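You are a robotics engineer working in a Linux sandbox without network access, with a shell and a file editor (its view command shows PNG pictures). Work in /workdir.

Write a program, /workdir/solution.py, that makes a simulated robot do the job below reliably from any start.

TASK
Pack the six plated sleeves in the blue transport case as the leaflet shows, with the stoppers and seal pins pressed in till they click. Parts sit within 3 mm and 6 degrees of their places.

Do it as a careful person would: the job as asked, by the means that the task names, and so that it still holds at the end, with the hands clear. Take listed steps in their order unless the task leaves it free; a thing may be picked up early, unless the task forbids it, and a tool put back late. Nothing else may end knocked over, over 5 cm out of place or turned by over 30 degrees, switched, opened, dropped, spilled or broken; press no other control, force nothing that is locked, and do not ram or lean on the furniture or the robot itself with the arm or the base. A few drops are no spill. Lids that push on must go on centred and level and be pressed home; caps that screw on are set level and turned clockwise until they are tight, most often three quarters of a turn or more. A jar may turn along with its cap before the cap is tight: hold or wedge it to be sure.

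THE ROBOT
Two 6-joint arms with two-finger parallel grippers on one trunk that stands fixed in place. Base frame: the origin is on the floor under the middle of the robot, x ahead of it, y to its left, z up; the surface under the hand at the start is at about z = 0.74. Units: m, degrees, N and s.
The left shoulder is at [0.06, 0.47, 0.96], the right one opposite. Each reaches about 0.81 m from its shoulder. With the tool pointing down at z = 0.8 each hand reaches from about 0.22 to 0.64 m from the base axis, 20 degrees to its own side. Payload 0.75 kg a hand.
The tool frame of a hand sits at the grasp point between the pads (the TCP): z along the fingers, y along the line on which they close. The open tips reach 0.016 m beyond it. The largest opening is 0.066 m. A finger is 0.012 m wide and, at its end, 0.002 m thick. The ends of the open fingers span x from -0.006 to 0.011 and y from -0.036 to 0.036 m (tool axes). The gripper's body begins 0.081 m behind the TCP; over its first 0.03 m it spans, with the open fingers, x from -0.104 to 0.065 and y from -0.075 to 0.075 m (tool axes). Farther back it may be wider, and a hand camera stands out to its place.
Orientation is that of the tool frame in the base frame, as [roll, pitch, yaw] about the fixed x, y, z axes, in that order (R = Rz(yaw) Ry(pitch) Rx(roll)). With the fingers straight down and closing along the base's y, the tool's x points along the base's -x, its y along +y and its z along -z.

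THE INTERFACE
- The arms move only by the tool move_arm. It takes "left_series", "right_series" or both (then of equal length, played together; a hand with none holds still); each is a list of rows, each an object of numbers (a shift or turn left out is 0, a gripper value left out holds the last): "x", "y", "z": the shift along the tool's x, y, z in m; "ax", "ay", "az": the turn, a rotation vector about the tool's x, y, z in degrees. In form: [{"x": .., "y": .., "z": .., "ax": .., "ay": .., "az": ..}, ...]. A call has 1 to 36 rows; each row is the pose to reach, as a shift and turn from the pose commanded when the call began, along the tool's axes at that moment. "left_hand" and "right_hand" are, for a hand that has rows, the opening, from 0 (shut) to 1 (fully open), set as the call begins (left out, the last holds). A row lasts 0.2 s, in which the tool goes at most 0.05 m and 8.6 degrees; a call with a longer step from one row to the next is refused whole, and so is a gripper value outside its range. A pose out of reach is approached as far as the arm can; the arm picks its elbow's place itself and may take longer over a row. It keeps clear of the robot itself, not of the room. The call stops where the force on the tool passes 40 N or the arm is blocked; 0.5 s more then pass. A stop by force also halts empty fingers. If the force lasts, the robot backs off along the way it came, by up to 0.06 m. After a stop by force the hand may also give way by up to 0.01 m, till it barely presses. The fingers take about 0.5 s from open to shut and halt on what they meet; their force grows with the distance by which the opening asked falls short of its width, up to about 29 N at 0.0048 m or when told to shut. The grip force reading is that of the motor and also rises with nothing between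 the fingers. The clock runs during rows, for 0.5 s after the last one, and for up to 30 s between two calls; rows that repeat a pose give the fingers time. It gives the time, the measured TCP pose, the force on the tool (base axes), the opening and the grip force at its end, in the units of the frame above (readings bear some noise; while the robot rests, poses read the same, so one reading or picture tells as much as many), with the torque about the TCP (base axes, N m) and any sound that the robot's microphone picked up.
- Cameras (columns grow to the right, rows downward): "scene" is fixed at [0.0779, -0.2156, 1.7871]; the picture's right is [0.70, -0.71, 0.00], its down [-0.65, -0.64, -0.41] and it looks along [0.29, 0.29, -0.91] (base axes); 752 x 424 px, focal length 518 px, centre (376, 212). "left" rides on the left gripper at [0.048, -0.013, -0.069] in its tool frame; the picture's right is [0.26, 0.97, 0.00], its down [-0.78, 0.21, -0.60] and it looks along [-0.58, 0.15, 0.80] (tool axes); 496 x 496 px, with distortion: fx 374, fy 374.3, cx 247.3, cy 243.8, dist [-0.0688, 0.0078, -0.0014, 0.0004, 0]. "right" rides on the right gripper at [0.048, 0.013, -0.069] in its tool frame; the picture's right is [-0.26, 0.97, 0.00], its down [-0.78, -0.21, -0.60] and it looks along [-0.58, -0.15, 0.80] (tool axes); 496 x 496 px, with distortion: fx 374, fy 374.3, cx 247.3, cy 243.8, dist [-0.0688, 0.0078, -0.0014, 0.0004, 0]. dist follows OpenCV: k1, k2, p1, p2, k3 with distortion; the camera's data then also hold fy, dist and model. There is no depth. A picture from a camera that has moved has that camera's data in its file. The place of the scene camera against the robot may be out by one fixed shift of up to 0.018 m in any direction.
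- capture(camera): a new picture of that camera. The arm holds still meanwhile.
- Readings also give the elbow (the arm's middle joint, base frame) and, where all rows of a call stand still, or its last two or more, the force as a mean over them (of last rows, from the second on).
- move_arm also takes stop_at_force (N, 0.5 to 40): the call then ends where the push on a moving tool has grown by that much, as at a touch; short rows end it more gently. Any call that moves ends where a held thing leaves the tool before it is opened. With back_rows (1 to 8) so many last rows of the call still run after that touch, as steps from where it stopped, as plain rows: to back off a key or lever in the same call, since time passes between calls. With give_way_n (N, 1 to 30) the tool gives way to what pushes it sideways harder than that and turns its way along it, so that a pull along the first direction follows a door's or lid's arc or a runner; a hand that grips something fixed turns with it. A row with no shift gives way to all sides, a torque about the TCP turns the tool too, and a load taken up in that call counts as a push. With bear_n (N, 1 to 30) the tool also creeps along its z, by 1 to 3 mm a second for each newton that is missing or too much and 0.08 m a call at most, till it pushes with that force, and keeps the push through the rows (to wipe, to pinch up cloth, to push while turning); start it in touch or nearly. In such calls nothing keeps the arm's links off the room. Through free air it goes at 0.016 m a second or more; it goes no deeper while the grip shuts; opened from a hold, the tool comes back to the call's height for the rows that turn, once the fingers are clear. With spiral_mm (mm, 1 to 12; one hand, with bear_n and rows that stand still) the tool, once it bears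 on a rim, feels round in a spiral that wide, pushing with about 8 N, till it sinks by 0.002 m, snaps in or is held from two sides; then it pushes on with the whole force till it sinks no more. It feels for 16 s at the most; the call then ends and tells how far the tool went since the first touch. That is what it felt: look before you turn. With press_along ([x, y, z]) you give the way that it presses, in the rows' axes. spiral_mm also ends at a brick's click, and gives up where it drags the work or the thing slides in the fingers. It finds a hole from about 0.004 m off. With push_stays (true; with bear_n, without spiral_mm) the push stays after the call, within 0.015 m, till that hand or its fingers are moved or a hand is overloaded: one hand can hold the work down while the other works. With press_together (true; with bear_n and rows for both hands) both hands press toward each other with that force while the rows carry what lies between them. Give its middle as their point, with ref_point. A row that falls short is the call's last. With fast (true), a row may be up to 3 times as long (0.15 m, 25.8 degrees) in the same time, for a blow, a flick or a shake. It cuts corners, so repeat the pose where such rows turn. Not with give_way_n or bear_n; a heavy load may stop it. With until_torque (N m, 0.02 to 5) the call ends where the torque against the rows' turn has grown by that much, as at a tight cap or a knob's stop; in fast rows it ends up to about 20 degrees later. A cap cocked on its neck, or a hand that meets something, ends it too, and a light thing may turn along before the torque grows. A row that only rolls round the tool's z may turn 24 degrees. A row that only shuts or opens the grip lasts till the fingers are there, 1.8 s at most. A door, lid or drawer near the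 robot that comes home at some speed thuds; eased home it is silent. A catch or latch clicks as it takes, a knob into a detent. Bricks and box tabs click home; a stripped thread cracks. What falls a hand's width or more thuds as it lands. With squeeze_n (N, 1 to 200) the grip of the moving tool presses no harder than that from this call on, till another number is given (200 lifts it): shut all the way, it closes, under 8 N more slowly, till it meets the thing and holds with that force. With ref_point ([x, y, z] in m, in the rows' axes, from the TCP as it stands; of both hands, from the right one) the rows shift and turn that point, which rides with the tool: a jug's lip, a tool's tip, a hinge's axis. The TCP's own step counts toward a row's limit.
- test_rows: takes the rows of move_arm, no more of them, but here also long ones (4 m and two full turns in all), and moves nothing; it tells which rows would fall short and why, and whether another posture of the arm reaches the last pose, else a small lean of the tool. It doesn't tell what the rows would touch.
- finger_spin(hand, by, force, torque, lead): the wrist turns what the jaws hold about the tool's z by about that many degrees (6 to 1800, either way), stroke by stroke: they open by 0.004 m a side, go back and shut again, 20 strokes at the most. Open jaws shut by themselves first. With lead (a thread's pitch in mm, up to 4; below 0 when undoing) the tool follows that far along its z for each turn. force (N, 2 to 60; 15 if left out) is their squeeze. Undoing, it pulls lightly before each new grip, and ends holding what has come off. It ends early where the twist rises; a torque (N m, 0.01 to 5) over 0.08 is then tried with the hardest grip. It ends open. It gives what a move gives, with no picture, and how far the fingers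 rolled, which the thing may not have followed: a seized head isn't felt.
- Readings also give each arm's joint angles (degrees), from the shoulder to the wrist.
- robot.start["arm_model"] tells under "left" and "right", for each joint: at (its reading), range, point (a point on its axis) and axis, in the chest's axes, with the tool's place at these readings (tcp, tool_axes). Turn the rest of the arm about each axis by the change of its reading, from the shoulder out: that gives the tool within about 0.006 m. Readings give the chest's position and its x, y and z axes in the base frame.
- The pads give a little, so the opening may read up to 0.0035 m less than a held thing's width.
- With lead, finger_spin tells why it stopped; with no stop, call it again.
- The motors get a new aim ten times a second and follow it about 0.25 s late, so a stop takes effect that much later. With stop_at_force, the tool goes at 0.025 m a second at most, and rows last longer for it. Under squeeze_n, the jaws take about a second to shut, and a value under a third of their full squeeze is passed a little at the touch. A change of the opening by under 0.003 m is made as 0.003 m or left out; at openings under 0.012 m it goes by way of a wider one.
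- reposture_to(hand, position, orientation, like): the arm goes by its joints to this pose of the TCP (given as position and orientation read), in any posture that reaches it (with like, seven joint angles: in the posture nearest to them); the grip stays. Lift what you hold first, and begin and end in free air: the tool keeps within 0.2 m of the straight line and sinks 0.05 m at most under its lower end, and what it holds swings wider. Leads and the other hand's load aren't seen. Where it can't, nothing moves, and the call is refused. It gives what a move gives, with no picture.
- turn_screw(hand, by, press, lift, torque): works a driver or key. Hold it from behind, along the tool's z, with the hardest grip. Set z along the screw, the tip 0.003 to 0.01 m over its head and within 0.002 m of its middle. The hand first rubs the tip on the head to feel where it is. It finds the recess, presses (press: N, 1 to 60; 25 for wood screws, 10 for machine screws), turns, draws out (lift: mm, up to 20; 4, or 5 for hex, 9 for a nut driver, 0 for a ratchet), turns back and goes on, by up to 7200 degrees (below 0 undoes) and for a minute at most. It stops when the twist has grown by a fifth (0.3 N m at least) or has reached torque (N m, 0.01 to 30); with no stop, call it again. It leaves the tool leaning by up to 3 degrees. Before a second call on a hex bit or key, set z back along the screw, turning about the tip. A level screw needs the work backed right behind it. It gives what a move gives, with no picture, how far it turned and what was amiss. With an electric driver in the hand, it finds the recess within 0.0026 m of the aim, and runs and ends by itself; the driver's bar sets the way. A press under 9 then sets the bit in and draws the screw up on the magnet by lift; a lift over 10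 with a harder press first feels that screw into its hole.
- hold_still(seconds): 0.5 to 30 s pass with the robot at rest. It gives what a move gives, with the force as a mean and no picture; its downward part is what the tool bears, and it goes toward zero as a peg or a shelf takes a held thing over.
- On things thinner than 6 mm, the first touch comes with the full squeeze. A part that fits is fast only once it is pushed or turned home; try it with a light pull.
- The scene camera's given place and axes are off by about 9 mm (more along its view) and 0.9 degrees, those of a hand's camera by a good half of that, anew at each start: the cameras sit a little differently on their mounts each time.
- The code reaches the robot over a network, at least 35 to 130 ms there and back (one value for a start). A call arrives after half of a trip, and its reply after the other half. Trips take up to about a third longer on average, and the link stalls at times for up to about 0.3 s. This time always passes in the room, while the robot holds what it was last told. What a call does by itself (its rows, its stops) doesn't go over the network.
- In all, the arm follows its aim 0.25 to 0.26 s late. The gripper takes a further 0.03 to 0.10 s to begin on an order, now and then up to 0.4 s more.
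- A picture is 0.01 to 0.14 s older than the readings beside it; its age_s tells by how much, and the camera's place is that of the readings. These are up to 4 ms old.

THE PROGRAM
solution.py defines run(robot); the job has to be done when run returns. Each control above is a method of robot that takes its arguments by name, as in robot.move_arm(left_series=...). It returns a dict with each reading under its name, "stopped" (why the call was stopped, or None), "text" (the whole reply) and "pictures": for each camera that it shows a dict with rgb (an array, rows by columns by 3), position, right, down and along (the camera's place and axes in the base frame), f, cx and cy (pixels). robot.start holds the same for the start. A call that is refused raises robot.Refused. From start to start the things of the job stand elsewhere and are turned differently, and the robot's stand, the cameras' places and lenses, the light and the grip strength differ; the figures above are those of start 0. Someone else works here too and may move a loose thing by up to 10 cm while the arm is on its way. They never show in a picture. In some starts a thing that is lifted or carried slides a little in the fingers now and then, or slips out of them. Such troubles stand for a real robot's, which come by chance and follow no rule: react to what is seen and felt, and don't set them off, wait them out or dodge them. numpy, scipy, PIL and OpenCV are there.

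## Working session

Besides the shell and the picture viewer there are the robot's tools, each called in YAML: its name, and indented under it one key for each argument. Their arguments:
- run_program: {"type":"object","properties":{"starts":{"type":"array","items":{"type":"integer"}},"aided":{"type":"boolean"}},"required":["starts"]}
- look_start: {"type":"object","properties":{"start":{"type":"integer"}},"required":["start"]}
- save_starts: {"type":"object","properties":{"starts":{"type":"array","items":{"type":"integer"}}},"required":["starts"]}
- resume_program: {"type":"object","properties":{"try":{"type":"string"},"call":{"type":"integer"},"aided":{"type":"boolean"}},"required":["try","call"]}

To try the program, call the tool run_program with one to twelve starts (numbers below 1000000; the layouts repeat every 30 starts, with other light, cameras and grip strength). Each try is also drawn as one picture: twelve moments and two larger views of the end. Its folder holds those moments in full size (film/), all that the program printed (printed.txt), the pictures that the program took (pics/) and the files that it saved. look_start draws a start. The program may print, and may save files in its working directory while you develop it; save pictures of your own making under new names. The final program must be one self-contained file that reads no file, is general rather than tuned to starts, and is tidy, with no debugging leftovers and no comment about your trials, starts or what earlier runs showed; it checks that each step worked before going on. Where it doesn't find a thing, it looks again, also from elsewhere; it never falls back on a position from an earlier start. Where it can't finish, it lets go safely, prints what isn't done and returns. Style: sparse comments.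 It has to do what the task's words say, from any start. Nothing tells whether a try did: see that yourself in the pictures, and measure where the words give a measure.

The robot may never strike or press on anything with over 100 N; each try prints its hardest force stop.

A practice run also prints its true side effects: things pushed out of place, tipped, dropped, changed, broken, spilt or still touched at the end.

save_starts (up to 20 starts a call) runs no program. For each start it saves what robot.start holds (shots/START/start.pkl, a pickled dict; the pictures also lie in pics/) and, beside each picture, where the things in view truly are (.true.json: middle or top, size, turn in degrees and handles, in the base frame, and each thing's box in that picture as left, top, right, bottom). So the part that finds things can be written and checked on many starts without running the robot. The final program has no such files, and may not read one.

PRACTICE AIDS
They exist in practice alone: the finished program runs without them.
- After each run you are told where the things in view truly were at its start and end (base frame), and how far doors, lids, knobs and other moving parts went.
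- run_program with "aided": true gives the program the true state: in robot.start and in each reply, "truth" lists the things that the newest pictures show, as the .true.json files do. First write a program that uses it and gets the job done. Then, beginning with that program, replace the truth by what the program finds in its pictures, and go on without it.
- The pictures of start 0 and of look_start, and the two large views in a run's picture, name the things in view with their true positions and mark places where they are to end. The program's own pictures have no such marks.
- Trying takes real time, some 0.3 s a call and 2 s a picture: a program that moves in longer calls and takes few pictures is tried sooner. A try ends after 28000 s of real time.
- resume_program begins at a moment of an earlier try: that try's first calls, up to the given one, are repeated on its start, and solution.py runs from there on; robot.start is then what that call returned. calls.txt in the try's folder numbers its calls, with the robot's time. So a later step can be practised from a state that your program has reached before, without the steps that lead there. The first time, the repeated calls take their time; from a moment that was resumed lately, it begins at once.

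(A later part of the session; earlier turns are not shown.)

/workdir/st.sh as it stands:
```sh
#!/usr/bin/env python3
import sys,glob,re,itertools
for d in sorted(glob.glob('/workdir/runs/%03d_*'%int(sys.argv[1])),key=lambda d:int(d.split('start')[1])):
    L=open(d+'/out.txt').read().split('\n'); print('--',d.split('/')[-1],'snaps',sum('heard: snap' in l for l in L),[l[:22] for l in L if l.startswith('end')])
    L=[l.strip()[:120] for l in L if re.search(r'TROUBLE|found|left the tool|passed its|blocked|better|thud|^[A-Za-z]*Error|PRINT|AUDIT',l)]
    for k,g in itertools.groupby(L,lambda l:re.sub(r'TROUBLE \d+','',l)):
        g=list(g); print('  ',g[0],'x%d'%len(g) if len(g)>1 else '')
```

```bash
cd /workdir && for r in 23 24 25; do ./st.sh $r; done 2>&1 | cut -c1-150
```

```text
-- 023_start2 snaps 7 ['end real 1772 cpu 52 [']
   better [0.45 0.1 ] 105.00000000000001 [] 7.779941177630713 
   TROUBLE 824 lost sight of the case 
   [call 855] None ['heard: thud, thud'] 
   SystemError: the case is nowhere to be seen 
-- 023_start4 snaps 8 ['end real 1630 cpu 46 [']
   better [0.45 0.02] 90.0 ['seal pin'] 15.95790013872042 
   TROUBLE 195 the long divider does not slide in 
-- 023_start5 snaps 8 ['end real 1581 cpu 45 [']
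   better [0.48 0.04] 59.99999999999999 [] 12.673537621074292 
-- 023_start7 snaps 6 ['end real 1199 cpu 34 [']
   SystemError: no way to pack the hood 
-- 023_start9 snaps 6 ['end real 1102 cpu 31 [']
   SystemError: no way to pack the hood 
-- 023_start11 snaps 8 ['end real 1617 cpu 47 [']
   better [0.43 0.02] 105.00000000000001 [] 11.836205491138152 
-- 023_start12 snaps 7 ['end real 1476 cpu 50 [']
   better [0.5  0.13] 89.22569246492972 ['seal pin', 'seal pin'] 12.291707899675778 
   SystemError: no way to pack the seal pin 
-- 024_start6 snaps 8 ['end real 1461 cpu 55 [']
   better rack 0.027 165 18 3.39353939532481 0 
   better [0.54 0.02] 90.0 [] 20.787612027395554 
   [call 463] stopped in row 6 (right hand): the force on the tool passed its limit at 40 N (the readings are from after th 
   [call 464] stopped in row 7 (right hand): the force on the tool passed its limit at 40 N (the readings are from after th 
   [call 465] stopped in row 7 (right hand): the force on the tool passed its limit at 40 N (the readings are from after th 
   TROUBLE 465 the right arm is blocked 
   [call 466] stopped in row 3 (right hand): the force on the tool passed its limit at 40 N (the readings are from after th 
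   [call 467] stopped in row 7 (right hand): the force on the tool passed its limit at 40 N (the readings are from after th 
   TROUBLE 485 lost sight of the sleeve x2
   AUDIT [np.float64(0.6), np.float64(1.7), np.float64(0.5), np.float64(0.4), np.float64(2.2), np.float64(1.4)] 
   AUDIT [np.float64(0.6), np.float64(0.3), np.float64(0.5), np.float64(0.4), np.float64(1.4), np.float64(0.2)] 
   PRINT The case is packed and sealed. 
-- 024_start9 snaps 8 ['end real 1243 cpu 34 [']
   AUDIT [np.float64(1.2), np.float64(0.9), np.float64(1.9), np.float64(0.4), np.float64(0.4), np.float64(1.8)] 
   AUDIT [np.float64(1.2), np.float64(0.9), np.float64(0.5), np.float64(0.4), np.float64(0.4), np.float64(0.4)] 
   TROUBLE 682 the hood does not slide on x4
   PRINT The case is packed and sealed. 
-- 024_start10 snaps 6 ['end real 2915 cpu 128 ']
   better rack 0.036 180 18 5.364206960739498 0 
   better [0.56 0.08] 90.10181442619678 ['seal pin'] 18.913206874097902 
   [call 161] None ['heard: thud, thud'] 
   TROUBLE 172 lost sight of the seal pin 
   better [0.56 0.08] 90.10181442619678 ['seal pin'] 18.913206874097902 
   TROUBLE 194 lost sight of the seal pin 
   better [0.56 0.08] 90.10181442619678 ['seal pin'] 18.913206874097902 
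   TROUBLE 218 lost sight of the seal pin 
   better [0.56 0.08] 90.10181442619678 ['seal pin'] 18.913206874097902 
   TROUBLE 242 lost sight of the seal pin 
   better [0.56 0.08] 90.10181442619678 ['seal pin'] 18.913206874097902 
   AUDIT [np.float64(0.4), np.float64(0.7), np.float64(1.4), np.float64(1.5), np.float64(1.9), np.float64(0.1)] 
   AUDIT [np.float64(0.4), np.float64(0.7), np.float64(1.4), np.float64(1.3), np.float64(0.3), np.float64(0.1)] 
   TROUBLE 864 lost sight of the hood 
   TROUBLE 966 the hood is nowhere to be seen x9
   PRINT Giving up: the hood is nowhere to be seen 
   PRINT Not done: 1 x hood, 2 x seal pin. 
-- 024_start12 snaps 8 ['end real 1341 cpu 50 [']
   better [0.46 0.14] 119.99999999999999 ['seal pin'] 14.524851054884051 
   AUDIT [np.float64(0.4), np.float64(2.2), np.float64(1.0), np.float64(1.2), np.float64(0.8), np.float64(1.0)] 
   AUDIT [np.float64(0.4), np.float64(0.6), np.float64(1.0), np.float64(1.2), np.float64(0.8), np.float64(1.0)] 
   PRINT The case is packed and sealed. 
-- 024_start16 snaps 0 ['end real 2277 cpu 75 [']
   better [ 0.4  -0.08] 75.0 ['stopper'] 18.731644022849203 
   [call 405] None ['heard: thud, thud'] 
   TROUBLE 411 lost sight of the sleeve 
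   TROUBLE 513 the sleeve is nowhere to be seen 
   [call 538] None ['heard: thud'] 
   TROUBLE 544 lost sight of the sleeve 
   TROUBLE 645 the sleeve is nowhere to be seen x7
   PRINT Giving up: the sleeve is nowhere to be seen 
   PRINT Not done: 2 x sleeve, 6 x stopper, 1 x hood, 2 x seal pin. 
-- 024_start26 snaps 8 ['end real 1392 cpu 93 [']
   better [0.52 0.13] 90.61526487345904 ['stopper'] 8.324377529686117 
   AUDIT [np.float64(0.3), np.float64(0.6), np.float64(1.4), np.float64(0.2), np.float64(1.5), np.float64(1.0)] 
   AUDIT [np.float64(0.3), np.float64(0.6), np.float64(1.2), np.float64(0.2), np.float64(0.4), np.float64(1.0)] 
   PRINT The case is packed and sealed. 
-- 024_start28 snaps 0 ['end real 2985 cpu 102 ']
   better rack 0.027 150 12 3.3281404249880593 0 
   better [0.45 0.18] 105.00000000000001 [] 14.84296669000501 
   TROUBLE 242 the short divider does not slide in 
   TROUBLE 245 lost sight of the case 
   [call 455] stopped in row 7 (left hand): the held thing left the tool; the commanded pose is now the measured one [] 
   TROUBLE 455 the sleeve slipped from the hand 
   TROUBLE 556 the sleeve is nowhere to be seen x11
   PRINT Giving up: the sleeve is nowhere to be seen 
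   PRINT Not done: 1 x sleeve, 6 x stopper, 1 x hood, 2 x seal pin. 
-- 025_start2 snaps 8 ['end real 1375 cpu 82 [']
   better [0.45 0.1 ] 105.00000000000001 [] 7.788443430937177 
   TROUBLE 202 the short divider does not slide in 
   AUDIT [np.float64(2.4), np.float64(1.3), np.float64(0.4), np.float64(1.2), np.float64(1.2), np.float64(1.6)] 
   AUDIT [np.float64(0.3), np.float64(1.3), np.float64(0.4), np.float64(1.2), np.float64(1.2), np.float64(1.3)] 
   PRINT The case is packed and sealed. 
-- 025_start3 snaps 8 ['end real 1274 cpu 69 [']
   better [ 0.46 -0.02] 75.0 [] 17.30829980097772 
   AUDIT [np.float64(0.5), np.float64(1.1), np.float64(0.8), np.float64(0.8), np.float64(1.6), np.float64(1.4)] 
   AUDIT [np.float64(0.5), np.float64(1.1), np.float64(0.8), np.float64(0.8), np.float64(0.7), np.float64(1.4)] 
   PRINT The case is packed and sealed. 
-- 025_start7 snaps 8 ['end real 1378 cpu 85 [']
   better [0.5  0.08] 85.81565169715984 [] 6.193082739416601 
   AUDIT [np.float64(1.0), np.float64(1.4), np.float64(0.3), np.float64(0.9), np.float64(1.8), np.float64(1.0)] 
   AUDIT [np.float64(1.0), np.float64(0.4), np.float64(0.3), np.float64(0.9), np.float64(0.4), np.float64(1.0)] 
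   TROUBLE 715 the hood does not slide on x4
   PRINT The case is packed and sealed. 
-- 025_start10 snaps 8 ['end real 1454 cpu 94 [']
   better rack 0.036 180 18 5.303660058861462 0 
   better [0.56 0.08] 90.11648773434555 ['seal pin'] 18.820853789080452 
   TROUBLE 282 the seal pin sits askew in the hand 
   AUDIT [np.float64(1.6), np.float64(0.5), np.float64(1.0), np.float64(0.6), np.float64(0.8), np.float64(0.1)] 
   AUDIT [np.float64(0.4), np.float64(0.5), np.float64(1.0), np.float64(0.6), np.float64(0.8), np.float64(0.1)] 
   TROUBLE 838 the hood does not slide on 
   PRINT The case is packed and sealed. 
-- 025_start16 snaps 8 ['end real 1497 cpu 83 [']
   better [ 0.4  -0.08] 75.0 ['stopper'] 18.680731700737244 
   TROUBLE 147 lost sight of the case 
   better [ 0.4 -0. ] 59.99999999999999 ['stopper'] 14.029815832188074 
   AUDIT [np.float64(1.2), np.float64(0.5), np.float64(0.7), np.float64(0.6), np.float64(0.6), np.float64(1.0)] 
   TROUBLE 928 the seal pin does not click in 
   PRINT The case is packed and sealed. 
-- 025_start27 snaps 8 ['end real 1271 cpu 76 [']
   better [0.43 0.1 ] 105.00000000000001 [] 8.953942862790417 
   TROUBLE 204 the short divider does not slide in 
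   TROUBLE 549 lost sight of the stopper 
   AUDIT [np.float64(0.9), np.float64(1.0), np.float64(0.9), np.float64(1.3), np.float64(0.3), np.float64(1.1)] 
   PRINT The case is packed and sealed. 
-- 025_start28 snaps 8 ['end real 1610 cpu 103 ']
   better rack 0.027 150 12 3.315704781850208 0 
   better [0.45 0.18] 105.00000000000001 [] 14.793301368298962 
   TROUBLE 286 the short divider does not slide in 
   AUDIT [np.float64(0.6), np.float64(1.1), np.float64(0.8), np.float64(0.7), np.float64(1.0), np.float64(1.8)] 
   AUDIT [np.float64(0.6), np.float64(1.1), np.float64(0.8), np.float64(0.7), np.float64(1.0), np.float64(0.5)] 
   TROUBLE 1059 lost sight of the case x2
   PRINT The case is packed and sealed. 
-- 025_start29 snaps 8 ['end real 1668 cpu 110 ']
   better [0.45 0.18] 59.99999999999999 [] 15.897285609310844 
   [call 449] stopped in row 4 (left hand): the held thing left the tool; the commanded pose is now the measured one [] 
   TROUBLE 449 the sleeve slipped from the hand 
   AUDIT [np.float64(1.3), np.float64(0.7), np.float64(1.6), np.float64(1.3), np.float64(0.7), np.float64(0.4)] 
   AUDIT [np.float64(1.3), np.float64(1.8), np.float64(0.6), np.float64(1.3), np.float64(0.7), np.float64(0.4)] 
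   AUDIT [np.float64(1.3), np.float64(0.9), np.float64(0.6), np.float64(1.3), np.float64(0.7), np.float64(0.4)] 
   PRINT The case is packed and sealed. 
```

```bash
cd /workdir && for d in runs/02[345]_*; do echo "-- $d"; grep "in hand.*hood" $d/out.txt | cut -c1-140; done
```

```text
-- runs/023_start11
   in hand 712 hood [(106, 110), (106, 110), (106, 110)] [-0.   0.   0.   0.1 -0.2  0. ] w 0.0152
   in hand 714 hood [(104, 106), (103, 106), (103, 106)] [ 0.   0.   0.   0.  -0.1  0. ] w 0.0152
-- runs/023_start12
   in hand 722 hood [(75, 101), (83, 102), (83, 102)] [ 0.4 -0.  -0.3 -0.2 -0.7 -0.1] w 0.0153
   in hand 724 hood [(81, 101), (81, 101), (79, 101)] [ 0.  -0.  -0.2 -0.1  0.1  0.1] w 0.0153
   in hand 746 hood [(64, 74), (65, 75), (65, 75)] [-0.1  0.   0.  -0.   0.1  0.1] w 0.0153
   in hand 748 hood [(49, 62), (51, 63), (51, 64)] [-0.1 -0.   0.  -0.1 -0.1  0. ] w 0.0153
-- runs/023_start2
   in hand 677 hood [(93, 93), (93, 93), (93, 93)] [ 0.   0.  -0.1  0.1 -0.7  0.1] w 0.0154
   in hand 679 hood [(90, 93), (92, 94), (93, 94)] [-0.  -0.  -0.   0.   0.1  0. ] w 0.0154
   in hand 699 hood [(76, 93), (76, 92), (77, 92)] [-0.1 -0.  -0.   0.  -0.2  0.1] w 0.0154
   in hand 701 hood [(52, 57), (51, 56), (52, 57)] [-0.  -0.  -0.   0.   0.   0.1] w 0.0154
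-- runs/023_start4
   in hand 729 hood [(85, 102), (87, 102), (89, 102)] [ 0.2 -0.  -0.2 -0.1 -0.8  0.2] w 0.0153
   in hand 731 hood [(79, 98), (79, 97), (79, 97)] [ 0.  -0.  -0.1  0.   0.1  0.1] w 0.0153
-- runs/023_start5
   in hand 714 hood [(69, 75), (69, 75), (68, 75)] [-0.3  0.   0.   0.  -0.   0.1] w 0.0154
   in hand 716 hood [(70, 75), (70, 76), (70, 76)] [ 0.   0.   0.  -0.  -0.2  0. ] w 0.0154
-- runs/023_start7
-- runs/023_start9
-- runs/024_start10
   in hand 147 hood [(14, 98), (47, 100), (75, 104)] [ 5.1 -0.9  7.7  1.8  2.5 -0.6] w 0.0156
   in hand 151 hood [(89, 130), (96, 123), (92, 120)] [-0.   0.1  0.2 -0.6 -0.1  0.2] w 0.0156
   in hand 155 hood [(90, 130), (97, 123), (90, 120)] [-0.   0.   0.1 -0.3  0.1 -0. ] w 0.0156
-- runs/024_start12
   in hand 755 hood [(79, 99), (80, 99), (80, 99)] [ 0.5 -0.  -0.2 -0.2 -0.6 -0.1] w 0.0153
   in hand 757 hood [(82, 99), (94, 99), (91, 99)] [ 0.3  0.2 -0.8 -0.3  0.8  0.3] w 0.0153
   in hand 778 hood [(90, 90), (90, 90), (90, 90)] [ 0.3 -0.   0.   0.  -0.1  0.1] w 0.0153
   in hand 780 hood [(47, 47), (47, 51), (47, 53)] [-0.  -0.  -0.  -0.  -0.   0.1] w 0.0153
-- runs/024_start16
-- runs/024_start26
   in hand 412 hood [(80, 99), (80, 99), (67, 98)] [-0.2  0.  -0.2  0.  -0.8 -0.2] w 0.0153
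   in hand 414 hood [(79, 101), (80, 101), (70, 102)] [-0.  -0.  -0.1  0.  -0.2 -0.1] w 0.0153
   in hand 438 hood [(71, 99), (80, 99), (80, 100)] [ 0.2  0.1 -0.5  0.3 -0.8  0.3] w 0.0153
   in hand 441 hood [(60, 98), (71, 100), (53, 103)] [ 0.5  0.  -0.5  0.   1.6 -0.7] w 0.0153
   in hand 445 hood [(76, 98), (76, 98), (70, 101)] [ 0.  -0.  -0.   0.   0.1 -0. ] w 0.0153
   in hand 759 hood [(81, 105), (81, 105), (70, 109)] [ 0.3 -0.  -0.1  0.1 -0.1 -0.2] w 0.0153
   in hand 761 hood [(50, 50), (50, 50), (50, 51)] [-0.1 -0.  -0.1 -0.  -0.4  0.2] w 0.0153
-- runs/024_start28
-- runs/024_start6
   in hand 865 hood [(107, 107), (109, 109), (109, 109)] [-0.3  0.2  0.1  0.  -0.2 -0. ] w 0.0154
   in hand 868 hood [(77, 77), (77, 77), (76, 76)] [-0.1 -0.  -0.1  0.   0.1 -0. ] w 0.0154
-- runs/024_start9
   in hand 657 hood [(33, 55), (49, 62), (55, 61)] [ 2.3 -0.2  1.3 -0.9  5.4 -0.1] w 0.0156
   in hand 660 hood [(40, 61), (41, 63), (42, 57)] [-0.1  0.   0.1  0.1 -0.3  0.1] w 0.0156
   in hand 685 hood [(43, 60), (44, 60), (47, 61)] [-0.3  0.1  0.2  0.3  0.4  0.3] w 0.0156
   in hand 707 hood [(48, 59), (52, 58), (52, 58)] [-0.5  0.  -0.   0.2  1.1  0.2] w 0.0156
   in hand 729 hood [(49, 58), (48, 56), (47, 57)] [-0.2 -0.  -0.1  0.   0.6  0. ] w 0.0156
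   in hand 750 hood [(48, 56), (50, 57), (49, 58)] [-0.1 -0.  -0.1  0.   0.6 -0. ] w 0.0156
-- runs/025_start10
   in hand 781 hood [(44, 65), (45, 65), (39, 61)] [-0.2 -0.  -0.2 -0.1 -0.  -0.1] w 0.0156
   in hand 784 hood [(50, 65), (51, 66), (51, 62)] [ 0.1 -0.   0.  -0.1 -0.1 -0.1] w 0.0156
   in hand 808 hood [(74, 82), (73, 82), (75, 83)] [ 0.1 -0.   0.1 -0.1 -0.2  0. ] w 0.0156
   in hand 810 hood [(74, 84), (74, 83), (75, 83)] [ 0.  -0.   0.1 -0.1 -0.1 -0.1] w 0.0156
   in hand 841 hood [(73, 84), (73, 84), (74, 84)] [-0.   0.  -0.2  0.1 -1.  -0.1] w 0.0156
-- runs/025_start16
   in hand 739 hood [(68, 75), (68, 76), (68, 76)] [ 0.1 -0.  -0.2 -0.1 -0.2 -0.1] w 0.0154
   in hand 741 hood [(71, 76), (71, 76), (71, 76)] [ 0.   0.   0.   0.   0.1 -0. ] w 0.0154
-- runs/025_start2
   in hand 714 hood [(82, 86), (83, 87), (82, 86)] [-0.1  0.1  0.1  0.2 -0.2  0.2] w 0.0154
   in hand 716 hood [(76, 85), (79, 85), (83, 85)] [-0.  -0.   0.   0.  -0.   0.1] w 0.0154
   in hand 737 hood [(72, 88), (73, 89), (72, 89)] [ 0.1  0.  -0.1  0.1 -0.2  0.2] w 0.0154
   in hand 739 hood [(50, 64), (49, 63), (46, 56)] [-0.1 -0.  -0.  -0.   0.3  0.1] w 0.0154
-- runs/025_start27
   in hand 688 hood [(25, 38), (25, 38), (26, 38)] [-0.1 -0.  -0.1 -0.   0.3 -0. ] w 0.0154
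   in hand 691 hood [(32, 38), (32, 38), (33, 38)] [-0.1  0.  -0.1  0.  -0.5  0. ] w 0.0154
-- runs/025_start28
   in hand 909 hood [(6, 126), (60, 125), (106, 135)] [ 2.2 -1.9 -2.6  4.4 -2.6 -1.6] w 0.0154
   in hand 912 hood [(64, 124), (65, 125), (86, 116)] [ 1.5  2.3 -3.  -4.2  3.3  2.1] w 0.0154
   in hand 916 hood [(69, 114), (70, 116), (69, 116)] [-0.  0.  0.  0.  0. -0.] w 0.0154
   in hand 920 hood [(69, 115), (71, 116), (70, 115)] [-0. -0.  0. -0. -0. -0.] w 0.0154
   in hand 949 hood [(106, 106), (107, 107), (108, 108)] [-0.3 -0.1 -0.1 -0.1 -0.1  0.1] w 0.0154
   in hand 951 hood [(51, 51), (50, 50), (50, 50)] [-0.1 -0.   0.  -0.1 -0.   0.1] w 0.0154
-- runs/025_start29
   in hand 935 hood [(84, 110), (83, 110), (82, 109)] [ 0.4  0.  -0.  -0.   0.1 -0.2] w 0.0155
   in hand 937 hood [(65, 98), (65, 98), (65, 98)] [-0.   0.   0.   0.  -0.1  0. ] w 0.0155
   in hand 962 hood [(93, 105), (93, 105), (92, 106)] [-0.1 -0.   0.1  0.1  0.   0.1] w 0.0155
   in hand 964 hood [(74, 106), (76, 109), (73, 110)] [-0.1  0.  -0.  -0.1 -0.3  0. ] w 0.0155
-- runs/025_start3
   in hand 728 hood [(120, 122), (118, 120), (117, 120)] [-0.1  0.  -0.1  0.1  0.1  0.2] w 0.0154
   in hand 730 hood [(113, 116), (113, 115), (114, 117)] [ 0.   0.1  0.  -0.  -0.  -0. ] w 0.0154
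-- runs/025_start7
   in hand 702 hood [(31, 47), (31, 47), (44, 46)] [ 0.5 -0.5  1.2  1.6  6.   0.6] w 0.0155
   in hand 705 hood [(30, 45), (32, 46), (37, 42)] [ 0.   0.   0.1  0.  -0.2  0. ] w 0.0155
   in hand 718 hood [(33, 46), (35, 46), (34, 46)] [-0.2 -0.  -0.1  0.   0.5 -0. ] w 0.0155
   in hand 742 hood [(35, 46), (35, 46), (35, 45)] [ 0.   0.  -0.   0.1  0.3  0. ] w 0.0155
   in hand 766 hood [(35, 46), (36, 46), (36, 46)] [ 0.   0.  -0.   0.   0.3 -0. ] w 0.0155
   in hand 788 hood [(36, 46), (35, 45), (36, 45)] [ 0.  -0.  -0.1  0.   0.2  0. ] w 0.0155
```

```bash
cd /workdir && cat rv.py | head -60; sed -n '/== call 69[0-9].*hood/,/== call 79[0-9]/p' runs/025_start7/out.txt | grep -v "TRUE" | cut -c1-170 | head -120
```

```text
# rv.py run cols scale call...  : overlay of believed state on the pictures
from devtools import *
import glob,sys
exec('\n'.join(open(f).read() for f in sorted(glob.glob('/workdir/src/[a-z]_*.py'))+['/workdir/src/dev.py']))
Scene.see=_see
del print
def dbg(*a): print(*a)
_runs={}
def rundir(run):
    a,*b=str(run).split('_'); return glob.glob('/workdir/runs/%03d_*%s'%(int(a),'start'+b[0] if b else ''))[0]
def getrun(run):
    if run not in _runs:
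        _runs.clear(); _runs[run]=pickle.load(open(rundir(run)+'/log.pkl','rb'))
    return _runs[run]
def shot(run,n):
    D=getrun(run); _,side,st=[s for s in D['shots'] if s[0]==n][0]
    S=thaw(st,None); arm=S.arms[side=='right']; x=[l for l in D['log'] if l[3]==n][0][2]
    p=dict(x['pictures'][side])
    if p['rgb'].ndim<3: p['rgb']=cv2.imdecode(p['rgb'],1)
    v=View(arm,p); v.n=n; return S,arm,v
def draw(run,n,scale=1,raw=False):
    S,arm,v=shot(run,n)
    P=[p for p in S.others() if p.shape is not LEAFLET and apply(v.from_world,p.centre)[2]>0 and norm(p.centre-v.pose[:3,3])<.45]
    im=canvas(v,scale) if raw else overlay(v,P,scale); cv2.putText(im,str(n),(5,20),0,.7,(0,255,0),2); return im
if __name__=='__main__':
    run,cols,scale=sys.argv[1],int(sys.argv[2]),float(sys.argv[3])
    sheet([draw(run,abs(int(n)),1,int(n)<0) for n in sys.argv[4:]],cols,'v/a.png',scale)
```

```bash
cd /workdir && grep -n "== call" runs/025_start7/out.txt | tail -14; awk '/hood$/{f=1} f' runs/025_start7/out.txt | grep -v "TRUE" | cut -c1-170 | sed -n 1,130p | grep -v "measure.*stopper"; python3 rv.py 25_7 3 0.9 702 705 718
```

```text
577:== call 716 t 1322.6 real 1138 hood
597:== call 739 t 1349.1 real 1160 hood
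599:== call 740 t 1352.2 real 1163 hood
618:== call 763 t 1379.0 real 1186 hood
620:== call 764 t 1382.2 real 1188 hood
640:== call 785 t 1406.3 real 1209 hood
642:== call 786 t 1409.5 real 1211 hood
672:== call 820 t 1448.5 real 1250 seal pin
674:== call 820 t 1448.5 real 1250 seal pin
682:== call 837 t 1475.5 real 1266 seal pin
702:== call 862 t 1508.8 real 1311 seal pin
709:== call 878 t 1541.7 real 1327 seal pin
717:== call 889 t 1554.8 real 1336 seal pin
734:== call 913 t 1595.8 real 1378 end
== call 620 t 1126.4 real 1015 hood
   measure 622 case 228 241 [ 1.2 -1.3 -0.3 -0.2  0.  -0.3] sd [0.3  0.13 0.24]
   measure 625 case 197 214 [-0.4  0.4  0.   0.  -0.1 -0.1] sd [0.15 0.17 0.48]
   SEAT [-45.9 -23.   52.3   0.    0.   19.5]
   measure 622 case 229 241 [ 0.4 -0.4 -0.3 -0.2  0.   0. ] sd [0.3  0.13 0.24]
   measure 625 case 197 214 [-0.4  0.4  0.   0.  -0.1 -0. ] sd [0.15 0.17 0.48]
   measure 622 case 229 241 [ 0.4 -0.4 -0.3 -0.2  0.   0. ] sd [0.3  0.13 0.24]
   measure 625 case 197 214 [-0.4  0.4  0.   0.  -0.1 -0. ] sd [0.15 0.17 0.48]
   measure 622 case 229 241 [ 0.4 -0.4 -0.3 -0.2  0.   0. ] sd [0.3  0.13 0.24]
   measure 625 case 197 214 [-0.4  0.4  0.   0.  -0.1 -0. ] sd [0.15 0.17 0.48]
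   measure 622 case 229 241 [ 0.4 -0.4 -0.3 -0.2  0.   0. ] sd [0.3  0.13 0.24]
   measure 625 case 197 214 [-0.4  0.4  0.   0.  -0.1 -0. ] sd [0.15 0.17 0.48]
   measure 622 case 229 241 [ 0.4 -0.4 -0.3 -0.2  0.   0. ] sd [0.3  0.13 0.24]
   measure 625 case 197 214 [-0.4  0.4  0.   0.  -0.1 -0. ] sd [0.15 0.17 0.48]
  AUDIT [np.float64(1.0), np.float64(1.4), np.float64(0.3), np.float64(0.9), np.float64(1.8), np.float64(1.0)]
   measure 629 case 154 162 [-0.1  0.2 -0.   0.1  0.   0.2] sd [0.14 0.17 0.27]
   measure 631 case 122 134 [-0.   0.1 -0.1 -0.   0.3 -0.1] sd [0.14 0.14 0.19]
    settle 3 [ 0.53 -0.2  -4.97  0.01  0.15 -0.04]
    settle 1 [ 0.62  0.01 -0.37 -0.25 -0.29 -0.07]
   gripped 0.0125 [ 0.2 -0.3 -0.4  0.1  0.4 -0.1] q [-44.2   40.26  77.32   2.53  41.77   0.55]
    bring [-0.7  1.6 -3.7  0.4  0.2 -0. ] Fz -6.3
    bring [-0.8 -0.  -2.5  0.2  0.3 -0. ] Fz -6.7
    settle 3 [-0.29 -0.5   0.54 -0.17  0.05  0.16]
   measure 646 case 95 105 [ 0.1 -0.2 -0.5 -0.2  0.1 -0.1] sd [0.17 0.16 0.23]
   measure 648 case 59 61 [-0.2 -0.4 -0.1 -0.   0.   0. ] sd [0.92 0.4  1.01]
   measure 650 case 51 55 [ 0.2  0.2 -0.1 -0.1  0.   0.1] sd [0.41 0.19 0.5 ]
    settle 3 [ 0.44  0.22 -4.76  0.26  0.03  0.4 ]
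    settle 1 [-0.03 -0.23 -0.64 -0.02  0.11 -0.1 ]
   gripped 0.0125 [-0.2  0.  -0.5 -0.1 -0.1 -0.1] q [-37.16  41.19  75.59  -0.38  42.1    9.  ]
    bring [ 0.4  0.6 -3.7  0.2 -0.2  0. ] Fz -7.3
    bring [ 0.2  2.3 -2.8  0.4 -0.1  0.1] Fz -0.1
    settle 5 [-0.35 -0.08 -0.51 -0.17  0.05  0.3 ]
   measure 667 case 45 49 [-0.2  0.2 -0.4 -0.  -0.   0. ] sd [0.35 0.22 0.61]
   SEAT [ 44.7 -22.8  52.1  -0.1   0.  -40.2]
   measure 669 case 224 233 [ 0.4 -0.2 -0.2 -0.  -0.   0.1] sd [0.27 0.14 0.21]
   measure 672 case 217 235 [-0.2  0.1 -0.1 -0.   0.  -0.2] sd [0.17 0.33 0.26]
   measure 669 case 224 233 [ 0.1 -0.1 -0.2 -0.  -0.   0.2] sd [0.27 0.14 0.21]
   measure 672 case 217 235 [-0.1  0.1 -0.1 -0.   0.  -0.2] sd [0.17 0.33 0.26]
   measure 669 case 224 233 [ 0.2 -0.1 -0.2 -0.  -0.   0.2] sd [0.27 0.14 0.21]
   measure 672 case 217 235 [-0.2  0.1 -0.1 -0.   0.  -0.2] sd [0.17 0.33 0.26]
   measure 669 case 224 233 [ 0.1 -0.1 -0.2 -0.  -0.   0.2] sd [0.27 0.14 0.21]
   measure 672 case 217 235 [-0.1  0.1 -0.1 -0.   0.  -0.2] sd [0.17 0.33 0.26]
   measure 669 case 224 233 [ 0.2 -0.1 -0.2 -0.  -0.   0.2] sd [0.27 0.14 0.21]
   measure 672 case 217 235 [-0.2  0.1 -0.1 -0.   0.  -0.2] sd [0.17 0.33 0.26]
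   measure 669 case 224 233 [ 0.1 -0.1 -0.2 -0.  -0.   0.2] sd [0.27 0.14 0.21]
   measure 672 case 217 235 [-0.1  0.1 -0.1 -0.   0.  -0.2] sd [0.17 0.33 0.26]
  AUDIT [np.float64(1.0), np.float64(0.4), np.float64(0.3), np.float64(0.9), np.float64(0.4), np.float64(1.0)]
  workload 3.7658191434687183 [] 0
== call 673 t 1227.4 real 1082 hood
   right [ 0.61 -0.21  0.78] goal 0 cost 15.0 skew 14 grasp [ 0.   0.  72.1] tilt 50
   measure 678 hood 71 103 [-0.2 -0.3  0.1  0.1 -0.  -0.2] sd [0.78 0.73 0.39]
   measure 680 hood 85 88 [ 0.2  0.1 -0.1 -0.1 -0.4  0.2] sd [0.53 0.64 0.3 ]
    settle 3 [ 0.79 -0.57 -4.06 -0.44 -0.91 -0.02]
    settle 0 [-0.12 -0.11 -0.96  0.03 -0.25  0.03]
   squared 0.0155 skew 14 q [ 40.17  56.32  57.98 -56.38  65.35 100.62]
== call 688 t 1265.8 real 1101 hood
   right [ 0.61 -0.21  0.78] goal 0 cost 10.1 skew 0 grasp [18.  -0.  71.9] tilt 48
   measure 690 case 5 8 [-0.  -0.1 -0.  -0.  -0.   0. ] sd [3.99 2.11 1.34]
   measure 693 hood 75 106 [ 0.4  0.7  0.7 -0.   0.   0.8] sd [0.64 0.68 0.38]
   measure 695 hood 88 107 [-0.4 -0.1  0.4 -0.1 -0.1 -0.2] sd [0.47 0.41 0.29]
    settle 2 [ 0.46  0.4  -2.61 -1.19 -0.23  0.31]
    settle 1 [-0.48 -0.3  -0.98 -0.28  0.    0.02]
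   gripped 0.0155 [-0.2  0.4 -0.5 -0.1  0.4  0.3] q [ 41.23  54.81  59.36 -52.85  65.39  99.58]
   in hand 702 hood [(31, 47), (31, 47), (44, 46)] [ 0.5 -0.5  1.2  1.6  6.   0.6] w 0.0155
== call 702 t 1297.1 real 1120 hood
   right [ 0.61 -0.21  0.81] goal 0 cost 8.4 skew 0 grasp [18.  -0.  71.9] tilt 48
   in hand 705 hood [(30, 45), (32, 46), (37, 42)] [ 0.   0.   0.1  0.  -0.2  0. ] w 0.0155
   off [ 0.6 -0.7 -0.4  0.3 -0.2  0.4]
    settle 2 [ 1.16  1.03 -0.95  0.67  0.05  0.2 ]
    lower [ 0.12  1.06 34.38] Fz 1.7
    lower [ 0.5  -0.49 31.12] Fz 0.6
    lower [-0.22 -0.83 26.05] Fz 1.3
    lower [-0.38 -0.73 21.74] Fz 0.4
    lower [ 1.41  1.03 20.67] Fz 1.3
    lower [ 0.9   2.49 18.57] Fz 3.3
    lower [-0.09  0.64 17.66] Fz 3.6
    lower [ 0.05  0.18 17.3 ] Fz 6.0
== call 715 t 1319.4 real 1136 hood
TROUBLE 715 the hood does not slide on
== call 716 t 1322.6 real 1138 hood
   right [0.5  0.08 0.87] goal 0 cost 8.6 skew 0 grasp [18.  -0.  71.9] tilt 48
   in hand 718 hood [(33, 46), (35, 46), (34, 46)] [-0.2 -0.  -0.1  0.   0.5 -0. ] w 0.0155
   off [ 1.   1.5 -1.5  0.2 -0.6  0. ]
    settle 3 [ 0.87  0.99 -0.1   0.88 -0.09 -0.05]
    lower [-1.96 -0.14 30.08] Fz 0.7
    lower [ 1.01  0.36 27.72] Fz -0.4
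    lower [ 0.27  0.74 25.5 ] Fz 0.7
    lower [ 0.19 -1.03 20.89] Fz -0.5
    lower [-0.39  0.38 18.13] Fz 0.9
    lower [-0.43 -0.96 13.16] Fz 0.7
    lower [ 1.    0.7  12.48] Fz 1.6
    lower [-0.7 -0.8  6.4] Fz -0.1
    lower [0.42 0.51 3.65] Fz 0.5
    lower [-0.16  0.2   0.84] Fz 0.8
    settle 4 [ 0.1   0.43  1.48 -0.08  0.17  0.14]
    lower [-0.07 -0.42 24.33] Fz 2.1
    lower [ 1.36  0.53 24.4 ] Fz 2.5
    lower [ 1.62  0.88 24.45] Fz 3.7
    lower [ 1.56  1.24 24.41] Fz 5.3
== call 739 t 1349.1 real 1160 hood
```

View /workdir/v/a.png

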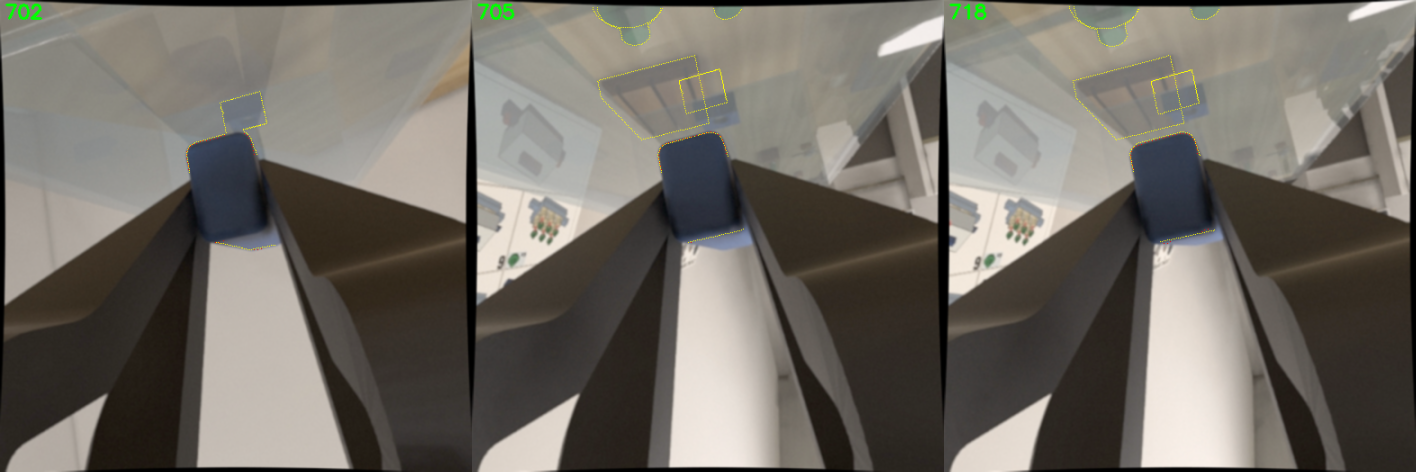

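```bash
cd /workdir && for s in 2 27 28; do echo "-- $s"; grep -B22 -A22 "TROUBLE.*short divider" runs/025_start$s/out.txt | grep -v "TRUE\|measure\|in hand" | cut -c1-140; done
```

```text
-- 2
  rack effort 0.327665795381659
  workload 6.009864445634722 [] 0
== call 178 t 464.8 real 413 short divider
   left [0.53 0.33 0.77] goal 1 cost 4.4 skew 0 grasp [-20.   0.  24.] tilt 5
    settle 3 [ 0.5  -0.01 -4.06 -0.3  -0.64 -0.01]
    settle 1 [ 0.03 -0.33 -0.25 -0.06 -0.31  0.36]
   gripped 0.0019 [ 0.4 -0.3 -0.2  0.4  0.1  0. ] q [-13.    38.77  85.57  -4.77  54.81  82.01]
== call 191 t 484.6 real 426 short divider
   left [0.53 0.33 0.79] goal 1 cost 4.0 skew 0 grasp [-20.   0.  24.] tilt 5
   off [-0.1  0.   0.3 -0.5 -0.2 -0.4]
    settle 4 [ 0.55 -0.58  1.03  0.41  0.38 -0.35]
    bring [-0.  -0.2  0.2 -0.2  0.   0.3] Fz 0.9
    bring [-0.5 -0.6 -0.6 -0.2  0.   0.4] Fz 1.1
    bring [ 0.8 -1.5  0.4 -0.2  0.3  0.4] Fz -2.1
    lower [ 1.84 -1.09 32.3 ] Fz -3.2
    lower [ 2.1  -1.42 32.27] Fz 10.4
== call 202 t 504.6 real 441 short divider
TROUBLE 202 the short divider does not slide in
== call 203 t 507.8 real 443 short divider
   left [0.44 0.12 0.81] goal 1 cost 4.1 skew 0 grasp [-20.   0.  24.] tilt 5
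   off [-0.6 -0.7 -0.7 -0.5 -0.1  0.9]
    settle 1 [ 0.42  0.07 -0.02  0.4   0.3  -0.16]
    bring [-0.1  0.5  0.3  0.1  0.   0.2] Fz 0.9
    bring [-0.6  0.3  0.6  0.1  0.   0.3] Fz 0.3
    bring [ 1.   0.  -0.9 -0.1  0.2  0.4] Fz -3.9
    lower [-0.08  0.77 25.82] Fz 1.9
    lower [-0.15  0.85 22.61] Fz 2.4
    lower [ 0.24 -0.24 19.32] Fz 1.6
    lower [ 0.72 -0.85 16.33] Fz 2.7
    lower [-0.01 -0.56 13.33] Fz 2.6
    lower [ 0.24 -0.85  9.64] Fz 2.1
    lower [-0.32 -0.36  4.86] Fz 2.5
    lower [-0.37 -0.39  1.37] Fz 4.2
    lower [-0.27 -0.39  1.37] Fz 5.2
    lower [ 0.27 -0.86  1.27] Fz 4.9
    lower [ 0.5  -0.69  1.22] Fz 4.9
    lower [ 0.4  -0.75  0.98] Fz 5.2
-- 27
== call 178 t 471.1 real 432 short divider
  rack effort 0.6448306246288087
  workload 5.959631690220157 [] 0
== call 178 t 471.1 real 433 short divider
   left [0.55 0.36 0.77] goal 1 cost 4.5 skew 0 grasp [20. -0. 24.] tilt 5
    settle 3 [ 0.83  0.53 -4.34 -0.15  0.3   0.27]
    settle 2 [-0.69 -0.85 -1.2  -0.46  0.19 -0.09]
   gripped 0.0018 [-1.  -0.6 -1.   0.1 -0.4 -0. ] q [-15.89  42.15  78.5    5.14  60.56 -93.9 ]
== call 192 t 494.2 real 447 short divider
   left [0.55 0.36 0.79] goal 1 cost 4.0 skew 0 grasp [20. -0. 24.] tilt 5
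   off [0.5 1.7 2.6 0.4 0.5 0. ]
    settle 6 [-0.48  0.28  1.03  0.13  0.26  0.05]
    bring [ 0.2  0.5 -0.5  0.3  0.  -0.1] Fz 1.7
    bring [ 0.3 -1.3 -2.2 -0.1 -0.2  0.4] Fz 0.5
    bring [-0.7  1.   0.5  0.1 -0.1  0.2] Fz -2.4
    lower [ 2.06 -1.26 32.38] Fz 10.5
== call 204 t 513.1 real 463 short divider
TROUBLE 204 the short divider does not slide in
== call 205 t 516.3 real 464 short divider
   left [0.42 0.12 0.82] goal 1 cost 4.1 skew 0 grasp [20. -0. 24.] tilt 5
   off [ 1.   0.  -3.1  0.  -0.   1.2]
    settle 2 [ 0.23 -0.3  -0.05 -0.32  0.08 -0.18]
    bring [-1.   0.9  1.4  0.   0.1  0.1] Fz 2.7
    bring [ 1.2  1.1  0.4  0.2  0.2 -0.1] Fz 1.0
    bring [ 0.7  0.2 -0.4  0.  -0.3 -0.1] Fz -2.7
    lower [ 1.11 -1.1  29.24] Fz 2.7
    lower [ 0.59 -0.26 26.47] Fz 3.4
    lower [-0.9   0.67 21.34] Fz 1.8
    lower [-0.32 -0.39 18.57] Fz 2.8
    lower [-0.02 -1.15 16.1 ] Fz 3.5
    lower [-0.61  1.08 10.75] Fz 2.0
    lower [-0.54  1.13  5.53] Fz 2.9
    lower [ 0.84 -0.69  2.23] Fz 3.4
    lower [ 0.99 -0.93  0.83] Fz 6.0
   SEAT [22.2 -2.2  4.1  0.2  0.2 89.7]
-- 28
   left [0.56 0.05 0.76] goal 0 cost 6.8 skew 0 grasp [-14.   0.  24.] tilt 30
    settle 3 [ 0.76 -0.59 -3.85 -0.35 -0.65 -0.23]
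    settle 1 [ 0.68  0.14 -0.1  -0.24 -0.04  0.48]
   gripped 0.0019 [ 0.2 -0.5 -0.1  0.2  0.3  0.3] q [-32.14  55.22  58.51 -29.95  47.64  51.99]
== call 274 t 640.8 real 529 short divider
   left [0.56 0.05 0.79] goal 0 cost 5.5 skew 0 grasp [-14.   0.  24.] tilt 30
   off [-2.7 -1.3 -0.5 -0.3  0.3  0.3]
    settle 2 [-0.67  0.74  0.13 -0.08  0.3   0.17]
   off [-0.4  1.  -1.   0.3 -0.   0.1]
    settle 2 [ 0.13 -0.01 -1.33  0.3   0.04  0.44]
    bring [-0.7  1.5 -0.6  0.3  0.3 -0.2] Fz 2.4
    bring [-0.4  0.4 -1.3  0.2  0.   0.1] Fz 2.3
    bring [ 1.6 -3.2  0.9 -0.4 -0.2 -0.2] Fz 5.2
    lower [ 3.01 -2.74 32.91] Fz 10.6
== call 286 t 661.1 real 546 short divider
TROUBLE 286 the short divider does not slide in
== call 287 t 664.3 real 548 short divider
   left [0.44 0.2  0.81] goal 0 cost 5.6 skew 0 grasp [-14.   0.  24.] tilt 30
   off [-2.8 -0.9 -0.8  0.1 -0.   0.9]
    settle 5 [ 0.68  0.36  0.85  0.19 -0.42  0.03]
    bring [ 0.8 -0.4  0.1  0.3 -0.1 -0.2] Fz 2.9
    bring [ 0.5 -0.2 -0.4 -0.1 -0.1 -0. ] Fz 1.9
    bring [ 0.9 -0.8  1.7 -0.1  0.1 -0.1] Fz 2.7
    lower [ 0.63  0.14 31.19] Fz 3.5
    lower [ 1.36  0.1  28.1 ] Fz 4.1
    lower [ 0.17  0.19 24.39] Fz 3.2
    lower [-1.46 -0.24 19.98] Fz 2.0
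    lower [-0.27 -0.61 15.88] Fz 2.9
    lower [-0.57 -0.48 12.41] Fz 4.0
    lower [ 0.97 -0.36  8.13] Fz 2.8
    lower [ 0.26 -0.49  4.39] Fz 2.2
    lower [ 0.09 -0.51  2.05] Fz 4.7
    lower [ 0.33 -0.46  1.97] Fz 5.4
    lower [ 0.88 -0.99  1.81] Fz 7.6
```

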